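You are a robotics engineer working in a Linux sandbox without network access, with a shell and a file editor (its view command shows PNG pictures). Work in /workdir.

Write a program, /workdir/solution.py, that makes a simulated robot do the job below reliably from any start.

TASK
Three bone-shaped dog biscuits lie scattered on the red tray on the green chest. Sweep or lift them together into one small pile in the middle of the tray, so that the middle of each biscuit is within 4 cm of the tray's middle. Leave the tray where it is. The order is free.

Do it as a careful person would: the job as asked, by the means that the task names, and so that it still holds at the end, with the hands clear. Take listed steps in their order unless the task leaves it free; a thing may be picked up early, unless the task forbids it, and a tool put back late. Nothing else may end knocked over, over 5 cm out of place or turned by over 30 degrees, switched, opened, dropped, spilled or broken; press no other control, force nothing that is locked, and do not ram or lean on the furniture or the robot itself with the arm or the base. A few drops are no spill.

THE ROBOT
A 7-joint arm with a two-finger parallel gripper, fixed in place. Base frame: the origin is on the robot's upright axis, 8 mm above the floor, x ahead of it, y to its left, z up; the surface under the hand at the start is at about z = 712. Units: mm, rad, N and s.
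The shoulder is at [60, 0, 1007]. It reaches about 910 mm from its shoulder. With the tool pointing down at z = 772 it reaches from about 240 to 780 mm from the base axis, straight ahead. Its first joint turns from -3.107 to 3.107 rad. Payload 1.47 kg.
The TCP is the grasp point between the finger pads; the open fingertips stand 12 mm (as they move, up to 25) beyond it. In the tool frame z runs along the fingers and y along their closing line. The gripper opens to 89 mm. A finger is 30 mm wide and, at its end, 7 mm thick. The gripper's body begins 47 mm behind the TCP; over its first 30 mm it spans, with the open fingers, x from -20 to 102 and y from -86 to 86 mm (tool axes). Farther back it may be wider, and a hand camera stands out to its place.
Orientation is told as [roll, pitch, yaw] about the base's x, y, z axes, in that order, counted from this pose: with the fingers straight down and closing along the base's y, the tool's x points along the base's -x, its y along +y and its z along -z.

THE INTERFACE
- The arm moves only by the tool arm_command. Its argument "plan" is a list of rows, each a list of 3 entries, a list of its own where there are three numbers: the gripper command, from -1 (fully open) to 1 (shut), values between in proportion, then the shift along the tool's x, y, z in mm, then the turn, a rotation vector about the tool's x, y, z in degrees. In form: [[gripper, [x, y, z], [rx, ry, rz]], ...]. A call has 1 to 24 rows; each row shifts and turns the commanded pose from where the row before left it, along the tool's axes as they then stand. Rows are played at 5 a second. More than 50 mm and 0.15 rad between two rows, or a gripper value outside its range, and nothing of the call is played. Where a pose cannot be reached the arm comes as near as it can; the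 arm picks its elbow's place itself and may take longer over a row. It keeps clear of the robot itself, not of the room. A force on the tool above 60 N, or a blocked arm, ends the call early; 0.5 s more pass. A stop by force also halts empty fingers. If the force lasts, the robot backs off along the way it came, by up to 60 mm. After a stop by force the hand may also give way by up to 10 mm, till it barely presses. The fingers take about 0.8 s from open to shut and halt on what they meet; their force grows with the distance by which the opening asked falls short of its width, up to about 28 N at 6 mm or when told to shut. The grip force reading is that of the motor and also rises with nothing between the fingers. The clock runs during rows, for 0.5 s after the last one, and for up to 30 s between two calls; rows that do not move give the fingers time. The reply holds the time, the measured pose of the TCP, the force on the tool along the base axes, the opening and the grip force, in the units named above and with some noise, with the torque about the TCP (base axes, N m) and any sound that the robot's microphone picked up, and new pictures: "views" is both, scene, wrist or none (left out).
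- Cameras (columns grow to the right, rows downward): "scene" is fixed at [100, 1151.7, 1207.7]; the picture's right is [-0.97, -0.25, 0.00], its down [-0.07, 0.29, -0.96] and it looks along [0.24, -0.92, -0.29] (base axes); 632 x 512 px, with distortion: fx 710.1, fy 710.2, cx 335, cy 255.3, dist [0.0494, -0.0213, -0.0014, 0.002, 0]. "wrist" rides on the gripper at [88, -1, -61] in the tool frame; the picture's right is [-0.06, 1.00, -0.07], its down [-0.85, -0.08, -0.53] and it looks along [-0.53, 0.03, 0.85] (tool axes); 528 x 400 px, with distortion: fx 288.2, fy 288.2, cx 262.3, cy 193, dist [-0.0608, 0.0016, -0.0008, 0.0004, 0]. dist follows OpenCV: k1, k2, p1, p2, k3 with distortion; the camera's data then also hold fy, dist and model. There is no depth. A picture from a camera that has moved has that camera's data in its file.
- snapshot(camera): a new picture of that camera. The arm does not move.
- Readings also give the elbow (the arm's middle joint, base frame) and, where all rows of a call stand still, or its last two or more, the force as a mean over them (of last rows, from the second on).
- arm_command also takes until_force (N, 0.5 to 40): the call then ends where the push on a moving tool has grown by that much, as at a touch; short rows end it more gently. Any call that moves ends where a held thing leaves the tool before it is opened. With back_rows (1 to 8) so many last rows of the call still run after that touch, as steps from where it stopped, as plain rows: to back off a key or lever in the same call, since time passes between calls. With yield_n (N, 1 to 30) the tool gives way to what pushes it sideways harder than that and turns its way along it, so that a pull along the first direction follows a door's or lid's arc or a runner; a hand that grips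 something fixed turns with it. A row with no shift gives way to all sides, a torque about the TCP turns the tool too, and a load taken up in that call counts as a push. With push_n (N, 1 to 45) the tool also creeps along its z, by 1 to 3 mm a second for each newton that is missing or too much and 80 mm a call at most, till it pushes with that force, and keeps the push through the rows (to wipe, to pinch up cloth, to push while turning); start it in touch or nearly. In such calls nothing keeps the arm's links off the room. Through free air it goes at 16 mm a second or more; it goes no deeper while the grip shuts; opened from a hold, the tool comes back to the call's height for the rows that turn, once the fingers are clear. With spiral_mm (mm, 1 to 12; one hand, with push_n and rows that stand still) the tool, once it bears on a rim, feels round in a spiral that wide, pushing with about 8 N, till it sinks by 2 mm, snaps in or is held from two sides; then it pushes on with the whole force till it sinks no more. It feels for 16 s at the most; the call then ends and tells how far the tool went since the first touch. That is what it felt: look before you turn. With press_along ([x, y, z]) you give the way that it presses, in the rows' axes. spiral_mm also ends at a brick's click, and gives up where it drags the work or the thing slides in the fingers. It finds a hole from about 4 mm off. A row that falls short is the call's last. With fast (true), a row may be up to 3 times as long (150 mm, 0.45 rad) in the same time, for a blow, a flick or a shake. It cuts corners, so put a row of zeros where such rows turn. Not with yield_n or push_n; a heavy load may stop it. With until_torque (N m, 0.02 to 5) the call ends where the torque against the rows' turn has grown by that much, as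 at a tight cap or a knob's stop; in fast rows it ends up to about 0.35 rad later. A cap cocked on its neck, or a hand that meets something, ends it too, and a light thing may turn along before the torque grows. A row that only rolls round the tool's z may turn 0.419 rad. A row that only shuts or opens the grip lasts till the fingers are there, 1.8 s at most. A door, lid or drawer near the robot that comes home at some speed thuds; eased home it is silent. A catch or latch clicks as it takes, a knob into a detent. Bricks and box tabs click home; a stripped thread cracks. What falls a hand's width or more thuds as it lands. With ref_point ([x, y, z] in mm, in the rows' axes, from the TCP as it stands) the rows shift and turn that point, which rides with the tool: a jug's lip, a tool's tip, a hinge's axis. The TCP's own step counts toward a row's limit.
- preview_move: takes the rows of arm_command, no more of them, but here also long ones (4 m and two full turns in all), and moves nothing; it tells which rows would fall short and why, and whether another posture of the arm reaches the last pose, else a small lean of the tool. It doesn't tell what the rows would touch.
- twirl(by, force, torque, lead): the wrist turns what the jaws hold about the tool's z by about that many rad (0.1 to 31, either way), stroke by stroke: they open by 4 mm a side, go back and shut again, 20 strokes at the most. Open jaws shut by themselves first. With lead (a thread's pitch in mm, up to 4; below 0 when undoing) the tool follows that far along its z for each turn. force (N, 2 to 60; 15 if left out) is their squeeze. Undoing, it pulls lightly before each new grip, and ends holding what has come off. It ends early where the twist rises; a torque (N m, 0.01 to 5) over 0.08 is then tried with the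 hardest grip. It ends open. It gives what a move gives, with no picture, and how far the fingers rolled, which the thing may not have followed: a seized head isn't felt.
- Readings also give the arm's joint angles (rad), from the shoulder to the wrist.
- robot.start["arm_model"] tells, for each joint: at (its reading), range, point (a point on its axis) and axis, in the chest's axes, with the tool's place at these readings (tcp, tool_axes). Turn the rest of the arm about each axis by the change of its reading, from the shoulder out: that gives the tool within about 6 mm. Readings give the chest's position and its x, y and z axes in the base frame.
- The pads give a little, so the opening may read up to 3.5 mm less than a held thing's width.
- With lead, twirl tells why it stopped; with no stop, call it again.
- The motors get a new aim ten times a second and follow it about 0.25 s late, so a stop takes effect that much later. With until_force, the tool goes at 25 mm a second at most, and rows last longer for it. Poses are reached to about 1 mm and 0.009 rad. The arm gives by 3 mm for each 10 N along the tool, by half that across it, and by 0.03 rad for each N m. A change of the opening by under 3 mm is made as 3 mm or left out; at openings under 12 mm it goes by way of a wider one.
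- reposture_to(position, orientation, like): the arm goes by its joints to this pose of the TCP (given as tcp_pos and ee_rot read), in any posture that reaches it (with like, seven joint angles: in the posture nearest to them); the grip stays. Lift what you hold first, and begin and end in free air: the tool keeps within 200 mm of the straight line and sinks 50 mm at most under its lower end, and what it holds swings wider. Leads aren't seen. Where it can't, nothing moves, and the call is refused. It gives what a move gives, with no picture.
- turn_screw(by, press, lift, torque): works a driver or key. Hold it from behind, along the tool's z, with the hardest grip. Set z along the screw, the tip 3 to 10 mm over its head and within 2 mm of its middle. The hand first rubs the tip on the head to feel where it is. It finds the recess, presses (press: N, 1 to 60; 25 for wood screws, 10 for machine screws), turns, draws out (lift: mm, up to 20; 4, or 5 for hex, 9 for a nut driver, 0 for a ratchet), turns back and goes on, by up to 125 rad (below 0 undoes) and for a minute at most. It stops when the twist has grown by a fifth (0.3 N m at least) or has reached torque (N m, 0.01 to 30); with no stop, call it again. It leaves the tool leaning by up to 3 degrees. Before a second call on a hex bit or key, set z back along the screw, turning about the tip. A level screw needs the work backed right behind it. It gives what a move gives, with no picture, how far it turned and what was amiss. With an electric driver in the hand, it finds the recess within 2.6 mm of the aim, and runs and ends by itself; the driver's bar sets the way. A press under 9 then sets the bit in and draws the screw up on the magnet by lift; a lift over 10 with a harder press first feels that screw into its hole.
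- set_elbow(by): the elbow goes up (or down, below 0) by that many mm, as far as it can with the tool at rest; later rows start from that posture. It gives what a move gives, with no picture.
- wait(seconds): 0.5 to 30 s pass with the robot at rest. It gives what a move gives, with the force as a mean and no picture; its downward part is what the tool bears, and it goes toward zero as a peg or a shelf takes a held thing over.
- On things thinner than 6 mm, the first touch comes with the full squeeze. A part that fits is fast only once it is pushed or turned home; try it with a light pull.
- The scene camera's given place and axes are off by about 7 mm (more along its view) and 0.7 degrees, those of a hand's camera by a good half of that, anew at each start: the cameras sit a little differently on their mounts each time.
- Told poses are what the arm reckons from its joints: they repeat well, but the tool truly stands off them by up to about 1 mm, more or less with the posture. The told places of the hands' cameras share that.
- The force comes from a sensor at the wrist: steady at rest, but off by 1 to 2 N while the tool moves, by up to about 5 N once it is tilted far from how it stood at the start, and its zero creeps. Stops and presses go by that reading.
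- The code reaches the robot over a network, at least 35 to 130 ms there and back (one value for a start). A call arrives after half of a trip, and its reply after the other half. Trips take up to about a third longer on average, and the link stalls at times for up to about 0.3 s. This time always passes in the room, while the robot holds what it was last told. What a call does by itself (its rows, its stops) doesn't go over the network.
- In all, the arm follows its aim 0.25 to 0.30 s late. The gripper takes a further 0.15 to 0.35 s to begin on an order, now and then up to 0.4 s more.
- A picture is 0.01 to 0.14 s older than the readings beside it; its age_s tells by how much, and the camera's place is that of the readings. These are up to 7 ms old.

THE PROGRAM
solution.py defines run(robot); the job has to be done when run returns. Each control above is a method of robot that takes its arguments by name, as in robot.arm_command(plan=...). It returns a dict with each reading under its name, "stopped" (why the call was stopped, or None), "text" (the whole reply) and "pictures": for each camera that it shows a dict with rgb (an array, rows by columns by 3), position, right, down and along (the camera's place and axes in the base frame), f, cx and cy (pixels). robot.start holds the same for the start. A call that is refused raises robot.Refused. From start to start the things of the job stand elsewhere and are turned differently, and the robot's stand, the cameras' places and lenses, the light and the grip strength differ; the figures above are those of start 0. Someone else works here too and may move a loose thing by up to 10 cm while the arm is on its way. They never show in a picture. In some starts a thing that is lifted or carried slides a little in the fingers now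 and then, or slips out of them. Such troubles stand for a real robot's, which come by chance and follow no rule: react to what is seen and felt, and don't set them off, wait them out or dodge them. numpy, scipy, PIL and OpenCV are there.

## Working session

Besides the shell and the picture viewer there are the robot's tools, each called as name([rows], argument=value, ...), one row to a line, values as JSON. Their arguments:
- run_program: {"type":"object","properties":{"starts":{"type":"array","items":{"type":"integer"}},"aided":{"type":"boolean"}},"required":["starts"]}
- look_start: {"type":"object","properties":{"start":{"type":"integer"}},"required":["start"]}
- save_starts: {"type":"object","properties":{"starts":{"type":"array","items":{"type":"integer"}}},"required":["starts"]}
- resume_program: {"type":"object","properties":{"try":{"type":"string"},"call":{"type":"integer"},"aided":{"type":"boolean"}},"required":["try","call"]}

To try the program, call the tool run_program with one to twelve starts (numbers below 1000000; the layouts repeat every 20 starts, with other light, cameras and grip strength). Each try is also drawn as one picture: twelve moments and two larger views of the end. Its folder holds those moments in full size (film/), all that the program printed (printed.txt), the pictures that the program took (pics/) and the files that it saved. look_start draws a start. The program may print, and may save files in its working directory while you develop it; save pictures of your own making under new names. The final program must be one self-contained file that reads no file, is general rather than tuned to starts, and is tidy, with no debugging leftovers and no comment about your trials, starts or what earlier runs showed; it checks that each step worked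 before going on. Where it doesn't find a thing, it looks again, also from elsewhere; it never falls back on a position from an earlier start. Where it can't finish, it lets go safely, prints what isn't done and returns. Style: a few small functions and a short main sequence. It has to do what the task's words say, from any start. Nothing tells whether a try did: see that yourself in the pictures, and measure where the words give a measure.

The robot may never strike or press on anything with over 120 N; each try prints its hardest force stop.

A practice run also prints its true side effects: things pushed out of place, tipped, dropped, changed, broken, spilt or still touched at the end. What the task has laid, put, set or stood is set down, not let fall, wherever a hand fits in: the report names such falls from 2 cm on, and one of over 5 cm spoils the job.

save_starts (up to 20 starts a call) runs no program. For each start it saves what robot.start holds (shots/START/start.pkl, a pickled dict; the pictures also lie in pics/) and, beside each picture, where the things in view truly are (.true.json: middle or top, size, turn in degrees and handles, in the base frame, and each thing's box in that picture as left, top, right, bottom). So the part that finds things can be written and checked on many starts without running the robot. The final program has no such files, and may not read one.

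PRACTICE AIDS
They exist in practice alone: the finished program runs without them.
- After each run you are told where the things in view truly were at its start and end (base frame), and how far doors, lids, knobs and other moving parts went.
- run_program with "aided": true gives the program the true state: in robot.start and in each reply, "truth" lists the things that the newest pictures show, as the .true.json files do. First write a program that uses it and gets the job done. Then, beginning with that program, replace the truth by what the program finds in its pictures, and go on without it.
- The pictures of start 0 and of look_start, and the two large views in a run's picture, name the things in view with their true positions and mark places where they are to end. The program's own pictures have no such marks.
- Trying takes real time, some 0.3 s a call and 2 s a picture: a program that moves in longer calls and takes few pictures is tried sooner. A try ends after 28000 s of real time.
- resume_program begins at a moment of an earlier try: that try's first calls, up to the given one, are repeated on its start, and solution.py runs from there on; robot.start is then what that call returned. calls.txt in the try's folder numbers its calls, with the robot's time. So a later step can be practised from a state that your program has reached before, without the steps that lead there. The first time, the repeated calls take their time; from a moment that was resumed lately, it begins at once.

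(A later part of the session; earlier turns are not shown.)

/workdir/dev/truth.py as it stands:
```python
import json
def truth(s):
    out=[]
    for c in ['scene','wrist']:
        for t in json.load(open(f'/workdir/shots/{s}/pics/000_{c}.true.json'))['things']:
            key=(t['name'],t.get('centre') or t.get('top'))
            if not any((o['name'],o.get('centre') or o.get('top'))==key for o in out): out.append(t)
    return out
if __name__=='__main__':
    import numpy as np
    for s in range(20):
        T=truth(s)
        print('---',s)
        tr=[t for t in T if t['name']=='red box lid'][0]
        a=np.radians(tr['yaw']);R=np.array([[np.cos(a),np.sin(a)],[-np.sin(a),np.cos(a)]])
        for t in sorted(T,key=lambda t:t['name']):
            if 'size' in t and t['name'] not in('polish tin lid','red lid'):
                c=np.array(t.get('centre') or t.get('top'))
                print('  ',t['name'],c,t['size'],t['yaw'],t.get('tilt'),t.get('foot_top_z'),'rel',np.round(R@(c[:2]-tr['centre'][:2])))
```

```bash
cd /workdir; python3 - <<'E'
import sys; sys.path.insert(0,'dev')
from truth import truth
for s in range(15,20):
    print('---',s)
    for t in truth(s):
        if 'size' in t: print('  ',t['name'],t.get('centre') or t.get('top'),t['size'],t['yaw'],t.get('foot_top_z'))
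import cv2,numpy as np
ims=[cv2.imread(f'shots/{s}/pics/000_wrist.png') for s in (2,10,16,5)]
im=np.vstack([np.hstack(ims[:2]),np.hstack(ims[2:])])
cv2.imwrite('dev/z.png',cv2.resize(im,None,fx=1.7,fy=1.7,interpolation=cv2.INTER_CUBIC))
E
```

```text
--- 15
   dog biscuit [501.0, 237.0, 727.0] [63.0, 27.0, 12.0] 89.0 [721.0, 733.0]
   red lid [559.0, 116.0, 721.0] [410.0, 290.0] 89.0 None
   dog biscuit [607.0, -5.0, 727.0] [63.0, 27.0, 12.0] 89.0 [721.0, 733.0]
   dog biscuit [631.0, 225.0, 727.0] [63.0, 27.0, 12.0] 89.0 [721.0, 733.0]
   polish brush [475.0, 587.0, 732.0] [90.0, 30.0, 32.0] 76.0 [716.0, 748.0]
   shoe polisher [600.0, 495.0, 791.0] [140.0, 160.0, 150.0] -91.0 [716.0, 866.0]
   polish tin lid [432.0, 701.0, 732.0] [84.0, 83.0, 14.0] 90.0 [725.0, 739.0]
   brown polish tin [432.0, 701.0, 726.0] [76.0, 76.0, 20.0] 90.0 [716.0, 736.0]
--- 16
   dog biscuit [499.0, 266.0, 730.0] [60.0, 25.0, 11.0] 96.0 [724.0, 736.0]
   red lid [571.0, 153.0, 724.0] [410.0, 290.0] 96.0 None
   dog biscuit [634.0, 39.0, 730.0] [60.0, 25.0, 11.0] 96.0 [724.0, 736.0]
   dog biscuit [629.0, 270.0, 730.0] [60.0, 25.0, 11.0] 96.0 [724.0, 736.0]
   red box lid [571.0, 153.0, 744.0] [420.0, 300.0, 50.0] 96.0 [719.0, 769.0]
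   polish brush [444.0, 498.0, 735.0] [90.0, 30.0, 32.0] 88.0 [719.0, 751.0]
   shoe polisher [577.0, 536.0, 794.0] [140.0, 160.0, 150.0] -84.0 [719.0, 869.0]
--- 17
   dog biscuit [479.0, 155.0, 729.0] [62.0, 26.0, 12.0] 89.0 [723.0, 735.0]
   red lid [538.0, 34.0, 723.0] [410.0, 290.0] 89.0 None
   dog biscuit [586.0, -87.0, 729.0] [62.0, 26.0, 12.0] 89.0 [723.0, 735.0]
   dog biscuit [609.0, 143.0, 729.0] [62.0, 26.0, 12.0] 89.0 [723.0, 735.0]
   red box lid [538.0, 34.0, 743.0] [420.0, 300.0, 50.0] 89.0 [718.0, 768.0]
--- 18
   dog biscuit [470.0, 292.0, 730.0] [60.0, 26.0, 11.0] 90.0 [724.0, 735.0]
   red lid [529.0, 172.0, 724.0] [410.0, 290.0] 90.0 None
   dog biscuit [579.0, 52.0, 730.0] [60.0, 26.0, 11.0] 90.0 [724.0, 735.0]
   dog biscuit [600.0, 281.0, 730.0] [60.0, 26.0, 11.0] 90.0 [724.0, 735.0]
   red box lid [529.0, 172.0, 744.0] [420.0, 300.0, 50.0] 90.0 [719.0, 769.0]
   shoe polisher [570.0, 552.0, 794.0] [140.0, 160.0, 150.0] -90.0 [719.0, 869.0]
--- 19
   dog biscuit [487.0, 292.0, 739.0] [64.0, 27.0, 12.0] 96.0 [733.0, 745.0]
   red lid [560.0, 179.0, 733.0] [410.0, 290.0] 96.0 None
   dog biscuit [623.0, 65.0, 739.0] [64.0, 27.0, 12.0] 96.0 [733.0, 745.0]
   dog biscuit [618.0, 296.0, 739.0] [64.0, 27.0, 12.0] 96.0 [733.0, 745.0]
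   polish brush [377.0, 585.0, 744.0] [90.0, 30.0, 32.0] 47.0 [728.0, 760.0]
   red box lid [560.0, 179.0, 753.0] [420.0, 300.0, 50.0] 96.0 [728.0, 778.0]
```

View /workdir/dev/z.png

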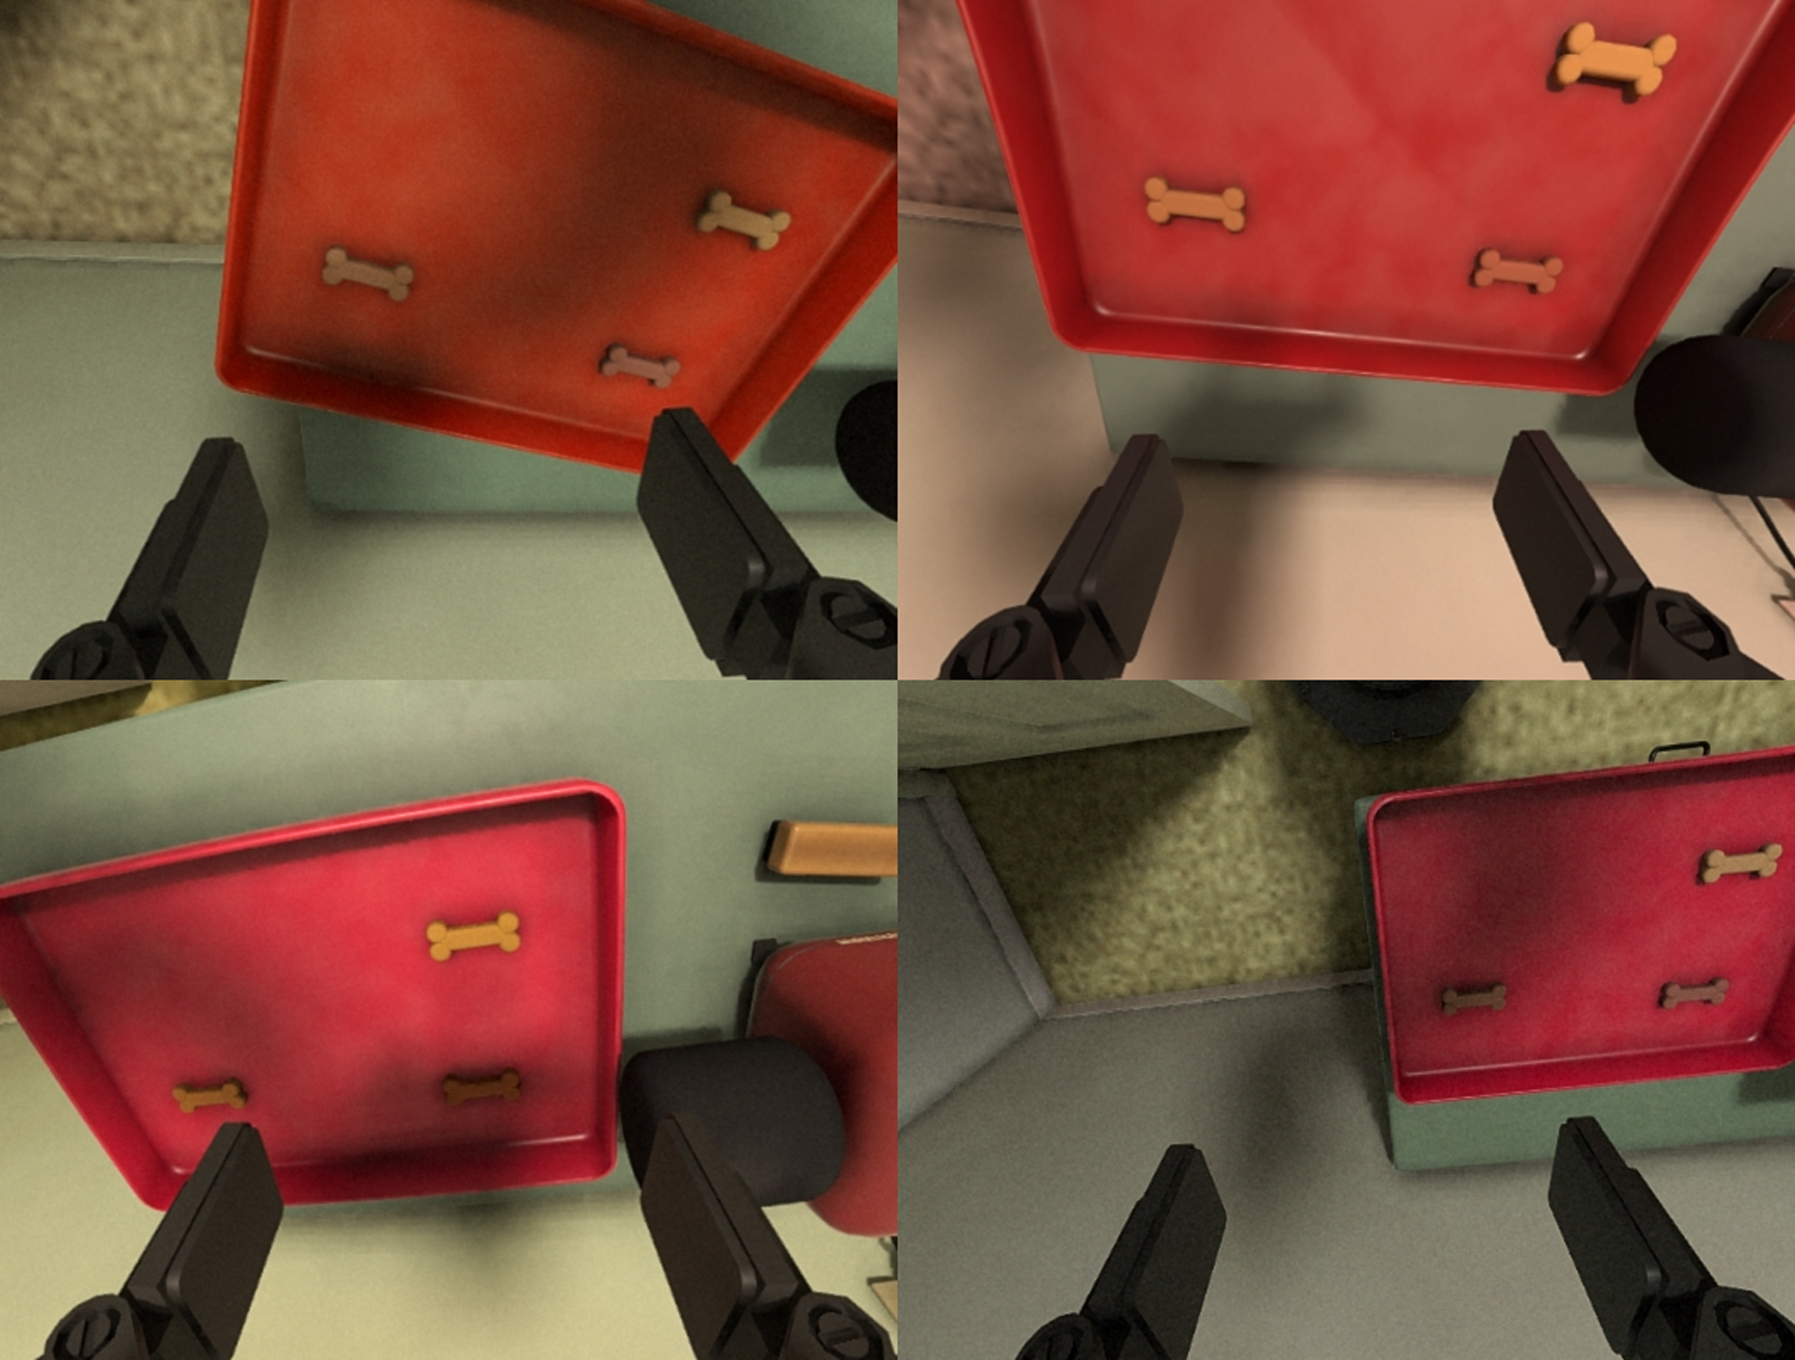

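```bash
cd /workdir; python3 - <<'E'
import pickle
for s in range(20):
    d=pickle.load(open(f'shots/{s}/start.pkl','rb'))
    print(s,d['joint angles'],d['elbow'])
E
cat > dev/probe_lib.py <<'E'
import numpy as np, pickle
from scipy.spatial.transform import Rotation as Rot
R0=np.diag([-1.,1,-1])
class Arm:
    def __init__(s,robot):
        s.r=robot; s.now=robot.start; s.open=89.; s.log=[]
    @property
    def pos(s): return np.array(s.now['tcp_pos'])
    @property
    def R(s): return Rot.from_euler('xyz',s.now['ee_rot']).as_matrix()@R0
    def go(s,p=None,yaw=None,opening=None,step=40,still=1,tag=None,**kw):
        p0=s.pos; p=p0 if p is None else np.array(p,float)
        y0=s.now['ee_rot'][2]
        if opening is not None: s.open=opening
        g=1-2*s.open/89
        dy=0
        if yaw is not None:
            j7=s.now['joint angles'][6]+np.arctan2(p[1],p[0]-60)-np.arctan2(p0[1],p0[0]-60)
            dy=(yaw-y0-j7+np.pi)%(2*np.pi)-np.pi+j7
        n=int(max(1,np.ceil(np.linalg.norm(p-p0)/step),np.ceil(abs(dy)/0.14)))
        R=s.R; rows=[]
        e0=np.array(s.now['ee_rot']); e1=np.array([0,0,y0+dy])
        for i in range(1,n+1):
            Rn=Rot.from_euler('xyz',e0+(e1-e0)*i/n).as_matrix()@R0
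            rows.append([g,(R.T@(p-p0)/n).tolist(),Rot.from_matrix(R.T@Rn).as_rotvec(degrees=True).tolist()]); R=Rn
        rows+=[[g,[0,0,0],[0,0,0]]]*still
        views=kw.pop('views',None)
        for i in range(0,len(rows),24):
            k=dict(kw)
            if views and i+24>=len(rows): k['views']=views
            s.now=s.r.arm_command(plan=rows[i:i+24],**k)
            if s.now['stopped']: break
        n=s.now
        print(tag,'t',n['t'],'aim',np.round(p,1),'pos',n['tcp_pos'],n['ee_rot'],'w',n['gripper_width'],n['gripper_force'],'F',n['ft_force'],n['stopped'],n['joint angles'])
        if tag: s.log.append((tag,dict(s.now)))
        return s.now
    def save(s): pickle.dump(s.log,open('log.pkl','wb'))
def things(reply,name):
    t=reply['truth']
    if isinstance(t,dict): t=t.get('things',t)
    return [x for x in t if x['name']==name]
E
cat dev/probe_lib.py > solution.py; cat >> solution.py <<'E'
def run(robot):
    a=Arm(robot)
    print(str(robot.start['truth'])[:300])
    tray=things(robot.start,'red lid')[0]; c=np.array(tray['top']); ty=np.radians(tray['yaw'])
    u=np.array([np.cos(ty),np.sin(ty),0]); Z=np.array([0,0,1.])
    a.go(c+u*110+Z*350,ty-np.pi,views='both',still=3,tag='hiA')
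    print(a.now['text'])
    a.go(c+Z*350,ty,still=0)
    a.go(c-u*110+Z*350,ty,views='both',still=3,tag='hiB')
    B=things(a.now,'dog biscuit'); print(B)
    a.go(c+Z*45,ty,views='both',still=3,tag='mid')
    for w in (89,75,60,45,30,20,12,0):
        a.go(c+Z*35,ty,opening=w,still=5)
        a.go(c+Z*5,ty,step=2,until_force=3,tag=f'touch{w}',still=0)
        if w==89: print(a.now['text'])
    b=max(B,key=lambda b:b['centre'][1]-b['centre'][0])
    p=np.array([*b['centre'][:2],c[2]])
    a.go(c+Z*100,ty,opening=45)
    a.go(p+Z*100,ty,views='both',still=3,tag='b100')
    B=things(a.now,'dog biscuit'); print(B)
    b=min(B,key=lambda b:np.linalg.norm(b['centre']-p)); p=np.array([*b['centre'][:2],c[2]])
    a.go(p+Z*50,ty,views='both',still=3,tag='b50')
    a.go(p+Z*27,ty,views='both',still=3,tag='b27',until_force=4)
    a.go(opening=5,views='both',still=4,tag='grip')
    print(a.now['text'])
    a.go(p+Z*45,ty,views='both',still=3,tag='lift')
    print(things(a.now,'dog biscuit'))
    a.go(c+Z*45,ty,step=20,views='both',still=3,tag='carry')
    print(things(a.now,'dog biscuit'))
    a.go(c+Z*27,ty,still=2,tag='down',until_force=4)
    a.go(opening=24,views='both',still=4,tag='rel')
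    a.go(c+Z*100,ty,views='both',still=3,tag='up')
    print(things(a.now,'dog biscuit'))
    a.save()
E
```

```text
0 [0.855, -0.209, 0.003, 2.159, 0.0, 1.192, -2.283] [54.0, -7.1, 1305.0]
1 [1.344, 1.082, -2.107, 2.012, 0.888, 1.778, 2.26] [158.9, 230.2, 1168.1]
2 [-1.677, -0.869, 1.122, 2.136, 0.761, 1.506, 2.33] [129.1, 203.1, 1214.1]
3 [-1.778, -0.754, 1.075, 2.061, 0.648, 1.515, 2.253] [142.9, 169.0, 1237.9]
4 [1.375, -0.529, -1.23, 2.114, -0.525, 1.264, -2.777] [83.0, -140.1, 1268.9]
5 [-1.428, -0.782, 0.794, 2.183, 0.527, 1.567, 2.337] [71.1, 184.0, 1240.9]
6 [-0.843, 0.042, 0.258, 1.974, -0.012, 1.127, 2.564] [112.1, -38.0, 1297.9]
7 [0.754, -0.143, 0.026, 2.135, 0.003, 1.148, -2.365] [66.0, 8.1, 1304.2]
8 [1.175, -0.162, 0.012, 2.257, 0.002, 1.047, -1.957] [60.8, 4.1, 1305.1]
9 [0.726, 0.035, 0.03, 1.845, -0.002, 1.264, -2.386] [106.1, 42.7, 1298.0]
10 [-1.367, 0.578, 1.651, 2.061, -0.621, 1.206, -2.592] [142.9, -142.1, 1255.1]
11 [1.405, 1.073, -2.014, 2.149, 0.922, 1.625, 2.264] [147.9, 236.0, 1167.2]
12 [-0.653, -0.241, 0.213, 2.149, 0.054, 1.229, 2.677] [51.1, 21.0, 1304.1]
13 [0.977, -0.572, -0.387, 2.443, -0.222, 1.244, -2.424] [10.9, -108.9, 1280.1]
14 [1.792, -0.548, -1.552, 2.035, -0.599, 1.189, -2.648] [145.0, -136.0, 1257.8]
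15 [1.091, -0.145, 0.014, 2.145, 0.002, 1.143, -2.04] [64.0, 9.0, 1305.1]
16 [0.407, 0.044, 0.159, 1.991, -0.009, 1.107, -2.573] [116.1, 33.0, 1297.0]
17 [1.487, -0.695, -1.122, 1.974, -0.616, 1.525, -2.632] [93.1, -172.9, 1246.9]
18 [0.356, 0.031, 0.166, 1.97, -0.005, 1.14, -2.618] [114.0, 28.8, 1298.0]
19 [1.086, -0.421, 0.002, 2.409, 0.0, 1.155, -2.056] [25.9, -63.0, 1296.1]
```

run_program(starts=[0], aided=true)

```text
start 0: the program ran to its end; ended at 64 s after 30 calls; force stops 0; side effects: biscuit is still touched; picture: runs/002_start0/film.png
truly, at the start (base frame, mm): dog biscuit middle [426.0, 164.0, 723.0], turned 92.0 degrees; red lid top [489.0, 46.0, 717.0], turned 92.0 degrees; dog biscuit middle [542.0, -72.0, 723.0], turned 92.0 degrees; dog biscuit middle [556.0, 158.0, 723.0], turned 92.0 degrees; polish brush middle [353.0, 457.0, 728.0], turned 108.0 degrees; shoe polisher power switch middle [554.0, 495.0, 867.0], turned to -7.0 degrees (shut -7.0, open 7.0); shoe polisher brush middle [579.0, 371.0, 812.0], turned to 0.0 degrees (shut 0.0, open 360.0); shoe polisher middle [574.0, 496.0, 787.0], turned -88.0 degrees; red box lid middle [489.0, 46.0, 737.0], turned 92.0 degrees; polish tin lid middle [399.0, 646.0, 728.0], turned 40.0 degrees; brown polish tin middle [399.0, 646.0, 722.0], turned 40.0 degrees
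truly, at the end (base frame, mm): dog biscuit middle [489.0, 46.0, 795.0], turned 92.0 degrees; red lid top [490.0, 46.0, 717.0], turned 92.0 degrees; dog biscuit middle [544.0, -72.0, 723.0], turned 92.0 degrees; dog biscuit middle [557.0, 158.0, 723.0], turned 92.0 degrees; red box lid middle [490.0, 46.0, 737.0], turned 92.0 degrees; shoe polisher brush middle [579.0, 371.0, 812.0], turned to 0.0 degrees (shut 0.0, open 360.0); polish brush middle [353.0, 457.0, 728.0], turned 108.0 degrees
truly, parts that move: shoe polisher power switch turns from -7 (shut) to 7 (open) degrees: -7 at the start, -7 to -7 on the way, -7 at the end; shoe polisher brush turns from 0 (shut) to 360 (open) degrees: 0 at the start, 0 to 0 on the way, 0 at the end; shoe chest top drawer slides from 0 (shut) to 320 (open) mm: 0 at the start, 0 to 0 on the way, 0 at the end
0.002, -0.007, 1.606] w 26.0 28.2 F [-0.1, 0.0, 0.3] None [0.447, 0.253, -0.023, 2.498, 0.033, 0.391, 1.93]
t: 55.3
tcp_pos: [426.9, 165.1, 743.9]
ee_rot: [0.002, -0.007, 1.606]
ft_force: [-0.1, 0.0, 0.3]
mean force: [-0.09, 0.0, 0.19]
torque: [0.0, -0.01, 0.0]
gripper_width: 26.0
gripper_force: 28.2
joint angles: [0.447, 0.253, -0.023, 2.498, 0.033, 0.391, 1.93]
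elbow: [172.0, 53.0, 1278.1]
joints allow a turn about the tool's z of: [1.92, -5.76]
chest position: [-0.1, 0.0, 1007.2]
chest axes: [[1.0, 0.0, 0.0], [0.0, 1.0, 0.0], [0.0, 0.0, 1.0]]
lift t 56.7 aim [427. 165. 762.] pos [426.9, 165.1, 762.0] [0.0, 0.002, 1.606] w 26.0 27.8 F [0.2, 0.0, -0.3] None [0.459, 0.195, -0.035, 2.498, 0.01, 0.449, 1.951]
[{'name': 'dog biscuit', 'centre': [427.0, 164.0, 741.0], 'size': [62.0, 26.0, 12.0], 'yaw': 92.0, 'tilt': 1, 'foot_top_z': [735.0, 747.0]}, {'name': 'dog biscuit', 'centre': [557.0, 158.0, 723.0], 'size': [62.0, 26.0, 12.0], 'yaw': 92.0, 'tilt': 0, 'foot_top_z': [717.0, 728.0]}]
carry t 59.3 aim [489.  46. 762.] pos [489.4, 46.0, 762.1] [0.0, 0.002, 1.606] w 26.0 27.6 F [0.2, 0.1, -0.4] None [0.236, 0.269, -0.122, 2.389, 0.065, 0.487, 1.597]
[{'name': 'dog biscuit', 'centre': [489.0, 45.0, 741.0], 'size': [62.0, 26.0, 12.0], 'yaw': 92.0, 'tilt': 1, 'foot_top_z': [735.0, 747.0]}, {'name': 'dog biscuit', 'centre': [544.0, -72.0, 723.0], 'size': [62.0, 26.0, 12.0], 'yaw': 92.0, 'tilt': 0, 'foot_top_z': [717.0, 728.0]}, {'name': 'dog biscuit', 'centre': [557.0, 158.0, 723.0], 'size': [62.0, 26.0, 12.0], 'yaw': 92.0, 'tilt': 0, 'foot_top_z': [717.0, 728.0]}]
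down t 61.0 aim [489.  46. 744.] pos [488.8, 46.2, 744.4] [0.0, 0.002, 1.606] w 26.0 27.3 F [0.1, 0.1, -0.2] None [0.23, 0.318, -0.113, 2.391, 0.079, 0.436, 1.587]
rel t 62.6 aim [488.8  46.2 744.4] pos [488.9, 46.1, 744.5] [0.002, -0.007, 1.606] w 26.0 16.5 F [-0.2, 0.0, -0.2] None [0.22, 0.318, -0.106, 2.389, 0.093, 0.44, 1.571]
up t 64.2 aim [489.  46. 817.] pos [488.4, 46.3, 816.2] [-0.007, 0.0, 1.606] w 26.0 16.4 F [0.0, 0.3, -0.4] None [0.248, 0.12, -0.138, 2.384, 0.026, 0.632, 1.625]
[{'name': 'dog biscuit', 'centre': [489.0, 46.0, 795.0], 'size': [62.0, 26.0, 12.0], 'yaw': 92.0, 'tilt': 1, 'foot_top_z': [789.0, 801.0]}, {'name': 'dog biscuit', 'centre': [544.0, -72.0, 723.0], 'size': [62.0, 26.0, 12.0], 'yaw': 92.0, 'tilt': 0, 'foot_top_z': [717.0, 728.0]}, {'name': 'dog biscuit', 'centre': [557.0, 158.0, 723.0], 'size': [62.0, 26.0, 12.0], 'yaw': 92.0, 'tilt': 0, 'foot_top_z': [717.0, 728.0]}]
```

```bash
cd /workdir; ls runs runs/002_start0 runs/002_start0/pics; cut -c1-330 runs/002_start0/printed.txt | head -70
```

```text
runs:
002_start0

runs/002_start0:
calls.txt
film
film.png
log.pkl
pics
printed.txt
solution.py

runs/002_start0/pics:
000_scene.json
000_scene.png
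000_wrist.json
000_wrist.png
001_scene.json
001_scene.png
001_wrist.json
001_wrist.png
004_scene.json
004_scene.png
004_wrist.json
004_wrist.png
005_scene.json
005_scene.png
005_wrist.json
005_wrist.png
029_scene.json
029_scene.png
029_wrist.json
029_wrist.png
030_scene.json
030_scene.png
030_wrist.json
030_wrist.png
031_scene.json
031_scene.png
031_wrist.json
031_wrist.png
032_scene.json
032_scene.png
032_wrist.json
032_wrist.png
033_scene.json
033_scene.png
033_wrist.json
033_wrist.png
034_scene.json
034_scene.png
034_wrist.json
034_wrist.png
036_scene.json
036_scene.png
036_wrist.json
036_wrist.png
037_scene.json
037_scene.png
037_wrist.json
037_wrist.png
[{'name': 'dog biscuit', 'centre': [426.0, 164.0, 723.0], 'size': [62.0, 26.0, 12.0], 'yaw': 92.0, 'tilt': 0, 'foot_top_z': [717.0, 728.0]}, {'name': 'red lid', 'top': [489.0, 46.0, 717.0], 'size': [410.0, 290.0], 'yaw': 92.0}, {'name': 'dog biscuit', 'centre': [542.0, -72.0, 723.0], 'size': [62.0, 
hiA t 3.4 aim [ 485.2  155.9 1067. ] pos [484.9, 155.6, 1066.8] [0.0, 0.002, -1.537] w 88.8 0.1 F [0.0, 0.4, 0.0] None [0.515, -0.093, -0.155, 1.857, -0.014, 1.377, -1.241]
t: 3.4
tcp_pos: [484.9, 155.6, 1066.8]
ee_rot: [0.0, 0.002, -1.537]
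ft_force: [0.0, 0.4, 0.0]
mean force: [0.03, 0.18, 0.25]
torque: [-0.06, 0.0, 0.0]
gripper_width: 88.8
gripper_force: 0.1
joint angles: [0.515, -0.093, -0.155, 1.857, -0.014, 1.377, -1.241]
elbow: [85.0, 5.0, 1304.1]
joints allow a turn about the tool's z of: [4.189, -1.745]
chest position: [-0.1, 0.0, 1007.2]
chest axes: [[1.0, 0.0, 0.0], [0.0, 1.0, 0.0], [0.0, 0.0, 1.0]]
None t 8.6 aim [ 489.   46. 1067.] pos [489.0, 45.8, 1066.4] [-0.004, 0.002, 1.609] w 88.8 0.0 F [0.1, 0.3, 0.3] None [0.194, -0.166, -0.079, 1.936, -0.016, 1.368, 1.651]
hiB t 10.4 aim [ 492.8  -63.9 1067. ] pos [493.4, -64.0, 1068.1] [0.004, 0.003, 1.606] w 88.8 0.1 F [-0.2, 0.3, -0.1] None [0.086, -0.141, -0.213, 1.901, -0.033, 1.382, 1.417]
[{'name': 'dog biscuit', 'centre': [426.0, 164.0, 723.0], 'size': [62.0, 26.0, 12.0], 'yaw': 92.0, 'tilt': 0, 'foot_top_z': [717.0, 728.0]}, {'name': 'dog biscuit', 'centre': [542.0, -72.0, 723.0], 'size': [62.0, 26.0, 12.0], 'yaw': 92.0, 'tilt': 0, 'foot_top_z': [717.0, 728.0]}, {'name': 'dog biscuit', 'centre': [556.0, 158.0, 
mid t 13.4 aim [489.  46. 762.] pos [489.5, 46.9, 761.6] [-0.002, -0.002, 1.604] w 88.8 0.0 F [-0.1, 0.2, 0.2] None [0.257, 0.271, -0.141, 2.391, 0.084, 0.483, 1.585]
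None t 15.2 aim [489.  46. 752.] pos [488.0, 46.6, 752.1] [-0.002, -0.002, 1.604] w 88.8 0.0 F [0.1, 0.5, -0.1] None [0.255, 0.295, -0.136, 2.395, 0.093, 0.456, 1.578]
touch89 t 18.6 aim [489.  46. 722.] pos [490.2, 46.3, 729.1] [0.0, 0.0, 1.604] w 88.8 0.2 F [-0.1, 0.4, 0.5] stopped in row 14: the force on the tool changed by as much as was asked; the commanded pose now lies on the row's line, as far along as the tool got [0.243, 0.367, -0.122, 2.382, 0.115, 0.396, 1.559]
t: 18.6
tcp_pos: [490.2, 46.3, 729.1]
ee_rot: [0.0, 0.0, 1.604]
ft_force: [-0.1, 0.4, 0.5]
torque: [-0.07, 0.02, 0.01]
gripper_width: 88.8
gripper_force: 0.2
joint angles: [0.243, 0.367, -0.122, 2.382, 0.115, 0.396, 1.559]
elbow: [211.0, 30.9, 1261.9]
joints allow a turn about the tool's z of: [2.269, -5.411]
chest position: [-0.1, 0.0, 1007.2]
chest axes: [[1.0, 0.0, 0.0], [0.0, 1.0, 0.0], [0.0, 0.0, 1.0]]
stopped in row 14: the force on the tool changed by as much as was asked; the commanded pose now lies on the row's line, as far along as the tool got
None t 20.4 aim [489.  46. 752.] pos [488.4, 46.2, 751.9] [0.0, -0.002, 1.613] w 74.8 0.0 F [0.0, 0.4, -0.2] None [0.255, 0.297, -0.138, 2.393, 0.094, 0.457, 1.567]
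touch75 t 23.2 aim [489.  46. 722.] pos [489.3, 46.3, 734.2] [0.0, 0.0, 1.604] w 74.8 0.1 F [-0.4, 0.2, 0.7] stopped in row 11: the force on the tool changed by as much as was asked; the commanded pose now lies on the row's line, as far along as the tool got [0.25, 0.351, -0.129, 2.386, 0.113, 0.41, 1.562]
None t 25.0 aim [489.  46. 752.] pos [488.4, 45.1, 751.9] [0.0, 0.0, 1.604] w 60.0 0.2 F [0.0, 0.2, -0.1] None [0.258, 0.297, -0.143, 2.393, 0.096, 0.457, 1.573]
touch60 t 27.5 aim [489.  46. 722.] pos [488.4, 46.6, 737.7] [0.0, 0.0, 1.604] w 60.0 0.0 F [-0.5, 0.1, 0.6] stopped in row 9: the force on the tool changed by as much as was asked; the commanded pose now lies on the row's line, as far along as the tool got [0.255, 0.339, -0.134, 2.389, 0.11, 0.421, 1.566]
None t 29.3 aim [489.  46. 752.] pos [489.2, 46.3, 752.0] [0.002, 0.0, 1.613] w 44.9 0.0 F [0.0, 0.4, -0.3] None [0.26, 0.298, -0.143, 2.389, 0.096, 0.459, 1.566]
touch45 t 31.4 aim [489.  46. 722.] pos [489.4, 46.1, 740.3] [0.0, 0.0, 1.609] w 44.9 0.1 F [-0.2, 0.2, 0.3] stopped in row 8: the force on the tool changed by as much as was asked; the commanded pose now lies on the row's line, as far along as the tool got [0.255, 0.332, -0.136, 2.388, 0.11, 0.428, 1.559]
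None t 33.2 aim [489.  46. 752.] pos [488.6, 45.9, 751.9] [0.0, -0.002, 1.609] w 29.9 0.0 F [-0.3, 0.1, -0.2] None [0.26, 0.297, -0.145, 2.393, 0.098, 0.457, 1.567]
touch30 t 35.3 aim [489.  46. 722.] pos [489.4, 46.2, 741.6] [0.002, 0.0, 1.601] w 29.9 0.0 F [-0.3, 0.5, 0.3] stopped in row 8: the force on the tool changed by as much as was asked; the commanded pose now lies on the row's line, as far along as the tool got [0.258, 0.328, -0.14, 2.388, 0.11, 0.433, 1.567]
None t 37.1 aim [489.  46. 752.] pos [488.1, 45.2, 752.0] [0.0, 0.007, 1.609] w 20.0 0.0 F [-0.3, 0.3, 0.0] None [0.271, 0.295, -0.154, 2.395, 0.084, 0.457, 1.581]
touch20 t 39.1 aim [489.  46. 722.] pos [489.5, 47.3, 742.0] [0.002, 0.0, 1.609] w 20.0 0.1 F [-0.1, 0.0, 0.4] stopped in row 7: the force on the tool changed by as much as was asked; the commanded pose now lies on the row's line, as far along as the tool got [0.26, 0.328, -0.14, 2.386, 0.108, 0.435, 1.562]
None t 40.9 aim [489.  46. 752.] pos [488.4, 44.7, 751.8] [-0.005, -0.002, 1.601] w 12.0 0.0 F [-0.2, 0.1, 0.0] None [0.262, 0.295, -0.147, 2.398, 0.103, 0.449, 1.569]
touch12 t 42.9 aim [489.  46. 722.] pos [488.3, 45.5, 742.1] [-0.005, -0.002, 1.601] w 12.0 0.0 F [-0.2, 0.2, 0.7] stopped in row 7: the force on the tool changed by as much as was asked; the commanded pose now lies on the row's line, as far along as the tool got [0.258, 0.325, -0.141, 2.396, 0.113, 0.422, 1.562]
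None t 44.7 aim [489.  46. 752.] pos [488.9, 45.5, 751.8] [0.003, 0.0, 1.609] w 0.0 22.4 F [0.0, 0.2, -0.2] None [0.264, 0.298, -0.148, 2.389, 0.099, 0.463, 1.566]
touch0 t 46.8 aim [489.  46. 722.] pos [488.9, 45.8, 741.0] [0.003, 0.0, 1.609] w 0.0 23.0 F [-0.2, 0.1, 0.1] stopped in row 8: the force on the tool changed by as much as was asked; the commanded pose now lies on the row's line, as far along as the tool got [0.26, 0.33, -0.141, 2.386, 0.11, 0.435, 1.557]
None t 48.0 aim [489.  46. 817.] pos [488.9, 46.0, 817.5] [0.0, 0.002, 1.606] w 44.9 0.0 F [-0.2, 0.2, -0.2] None [0.291, 0.124, -0.182, 2.375, 0.033, 0.644, 1.62]
b100 t 49.9 aim [426. 164. 817.] pos [426.1, 164.1, 816.4] [0.0, 0.002, 1.606] w 44.9 0.1 F [0.1, 0.0, -0.2] None [0.461, 0.04, -0.038, 2.484, 0.0, 0.618, 1.958]
[{'name': 'dog biscuit', 'centre': [427.0, 165.0, 723.0], 'size': [62.0, 26.0, 12.0], 'yaw': 92.0, 'tilt': 0, 'foot_top_z': [717.0, 728.0]}, {'name': 'dog biscuit', 'centre': [544.0, -72.0, 723.0], 'size': [62.0, 26.0, 12.0], 'yaw': 92.0, 'tilt': 0, 'foot_top_z': [717.0, 728.0]}, {'name': 'dog biscuit', 'centre': [557.0, 158.0, 
b50 t 51.5 aim [427. 165. 767.] pos [427.1, 164.8, 767.0] [0.0, 0.002, 1.606] w 44.9 0.1 F [0.2, 0.4, -0.1] None [0.459, 0.182, -0.035, 2.498, 0.009, 0.464, 1.951]
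b27 t 53.7 aim [427. 165. 744.] pos [426.9, 165.2, 743.8] [0.0, 0.002, 1.606] w 44.9 0.0 F [-0.1, 0.1, 0.0] None [0.457, 0.253, -0.031, 2.496, 0.016, 0.393, 1.948]
grip t 55.3 aim [426.9 165.2 743.8] pos [426.9, 165.1, 743.9] [0.002, -0.007, 1.606] w 26.0 28.2 F [-0.1, 0.0, 0.3] None [0.447, 0.253, -0.023, 2.498, 0.033, 0.391, 1.93]
t: 55.3
tcp_pos: [426.9, 165.1, 743.9]
ee_rot: [0.002, -0.007, 1.606]
ft_force: [-0.1, 0.0, 0.3]
mean force: [-0.09, 0.0, 0.19]
torque: [0.0, -0.01, 0.0]
gripper_width: 26.0
gripper_force: 28.2
joint angles: [0.447, 0.253, -0.023, 2.498, 0.033, 0.391, 1.93]
elbow: [172.0, 53.0, 1278.1]
joints allow a turn about the tool's z of: [1.92, -5.76]
chest position: [-0.1, 0.0, 1007.2]
chest axes: [[1.0, 0.0, 0.0], [0.0, 1.0, 0.0], [0.0, 0.0, 1.0]]
lift t 56.7 aim [427. 165. 762.] pos [426.9, 165.1, 762.0] [0.0, 0.002, 1.606] w 26.0 27.8 F [0.2, 0.0, -0.3] None [0.459, 0.195, -0.035, 2.498, 0.01, 0.449, 1.951]
[{'name': 'dog biscuit', 'centre': [427.0, 164.0, 741.0], 'size': [62.0, 26.0, 12.0], 'yaw': 92.0, 'tilt': 1, 'foot_top_z': [735.0, 747.0]}, {'name': 'dog biscuit', 'centre': [557.0, 158.0, 723.0], 'size': [62.0, 26.0, 12.0], 'yaw': 92.0, 'tilt': 0, 'foot_top_z': [717.0, 728.0]}]
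carry t 59.3 aim [489.  46. 762.] pos [489.4, 46.0, 762.1] [0.0, 0.002, 1.606] w 26.0 27.6 F [0.2, 0.1, -0.4] None [0.236, 0.269, -0.122, 2.389, 0.065, 0.487, 1.597]
```

View /workdir/runs/002_start0/film.png

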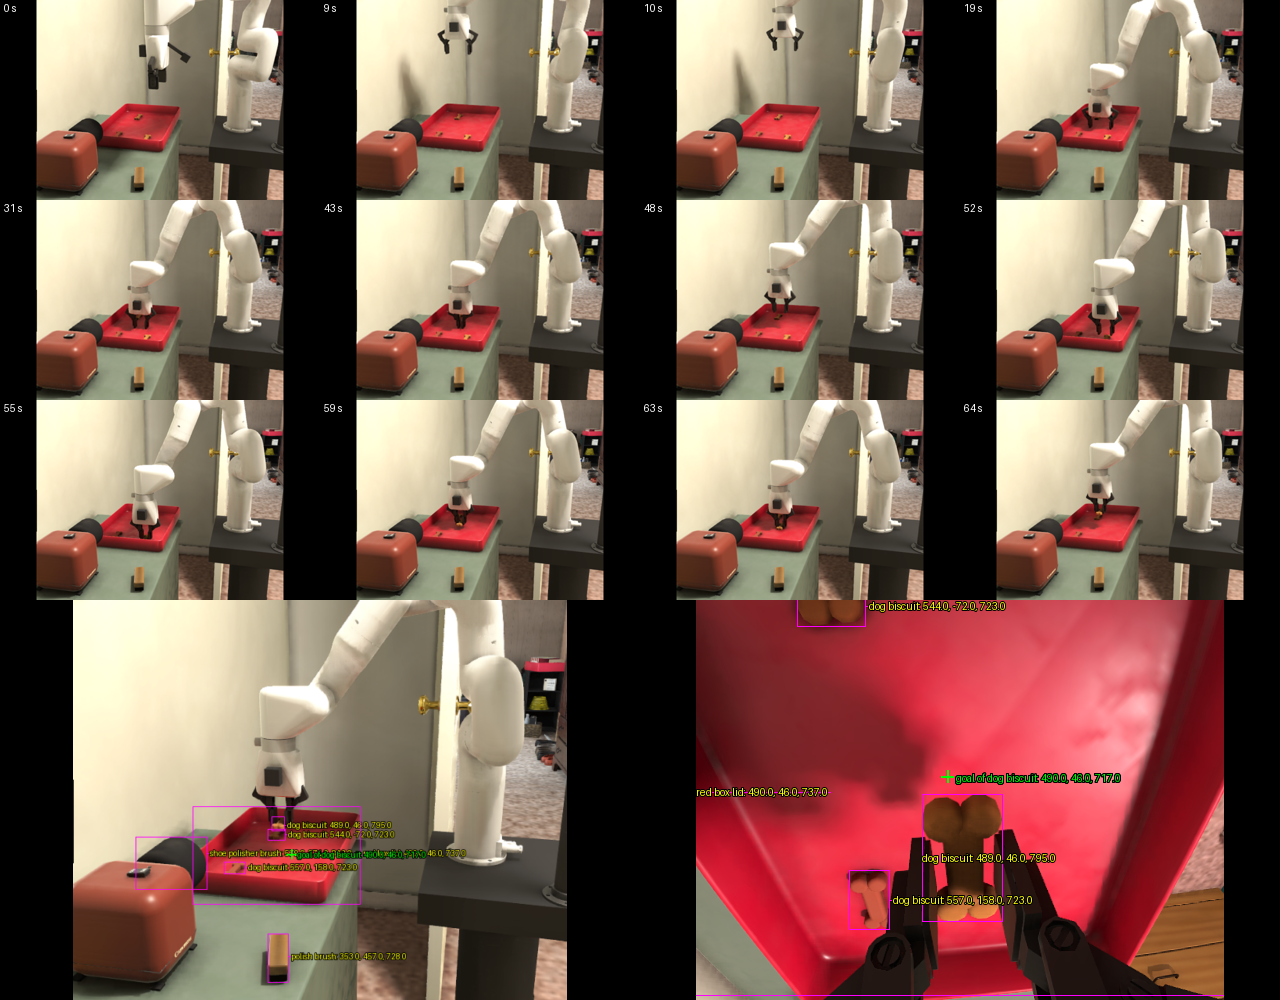

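```bash
cd /workdir; python3 - <<'E'
import pickle,cv2,numpy as np
L=pickle.load(open('runs/002_start0/log.pkl','rb'))
print(L[0][1].keys())
ims=[];sc=[]
for tag,r in L:
    if r.get('pictures') and tag in('hiA','hiB','mid','b100','b50','b27','grip','carry','up'):
        im=r['pictures']['wrist']['rgb'][:,:,::-1].copy(); cv2.putText(im,tag,(5,25),0,.8,(0,255,0),2); ims.append(im)
        if tag in('hiA','hiB','mid','b100'): sc.append(cv2.resize(r['pictures']['scene']['rgb'][:400,100:420,::-1],None,fx=1.5,fy=1.5))
cv2.imwrite('dev/z.png',np.vstack([np.hstack(ims[i:i+3]) for i in (0,3,6)]))
cv2.imwrite('dev/z2.png',np.hstack(sc))
E
```

```text
dict_keys(['stopped', 'text', 't', 'tcp_pos', 'ee_rot', 'ft_force', 'mean force', 'torque', 'gripper_width', 'gripper_force', 'joint angles', 'elbow', "joints allow a turn about the tool's z of", 'chest position', 'chest axes', 'truth', 'pictures'])
```

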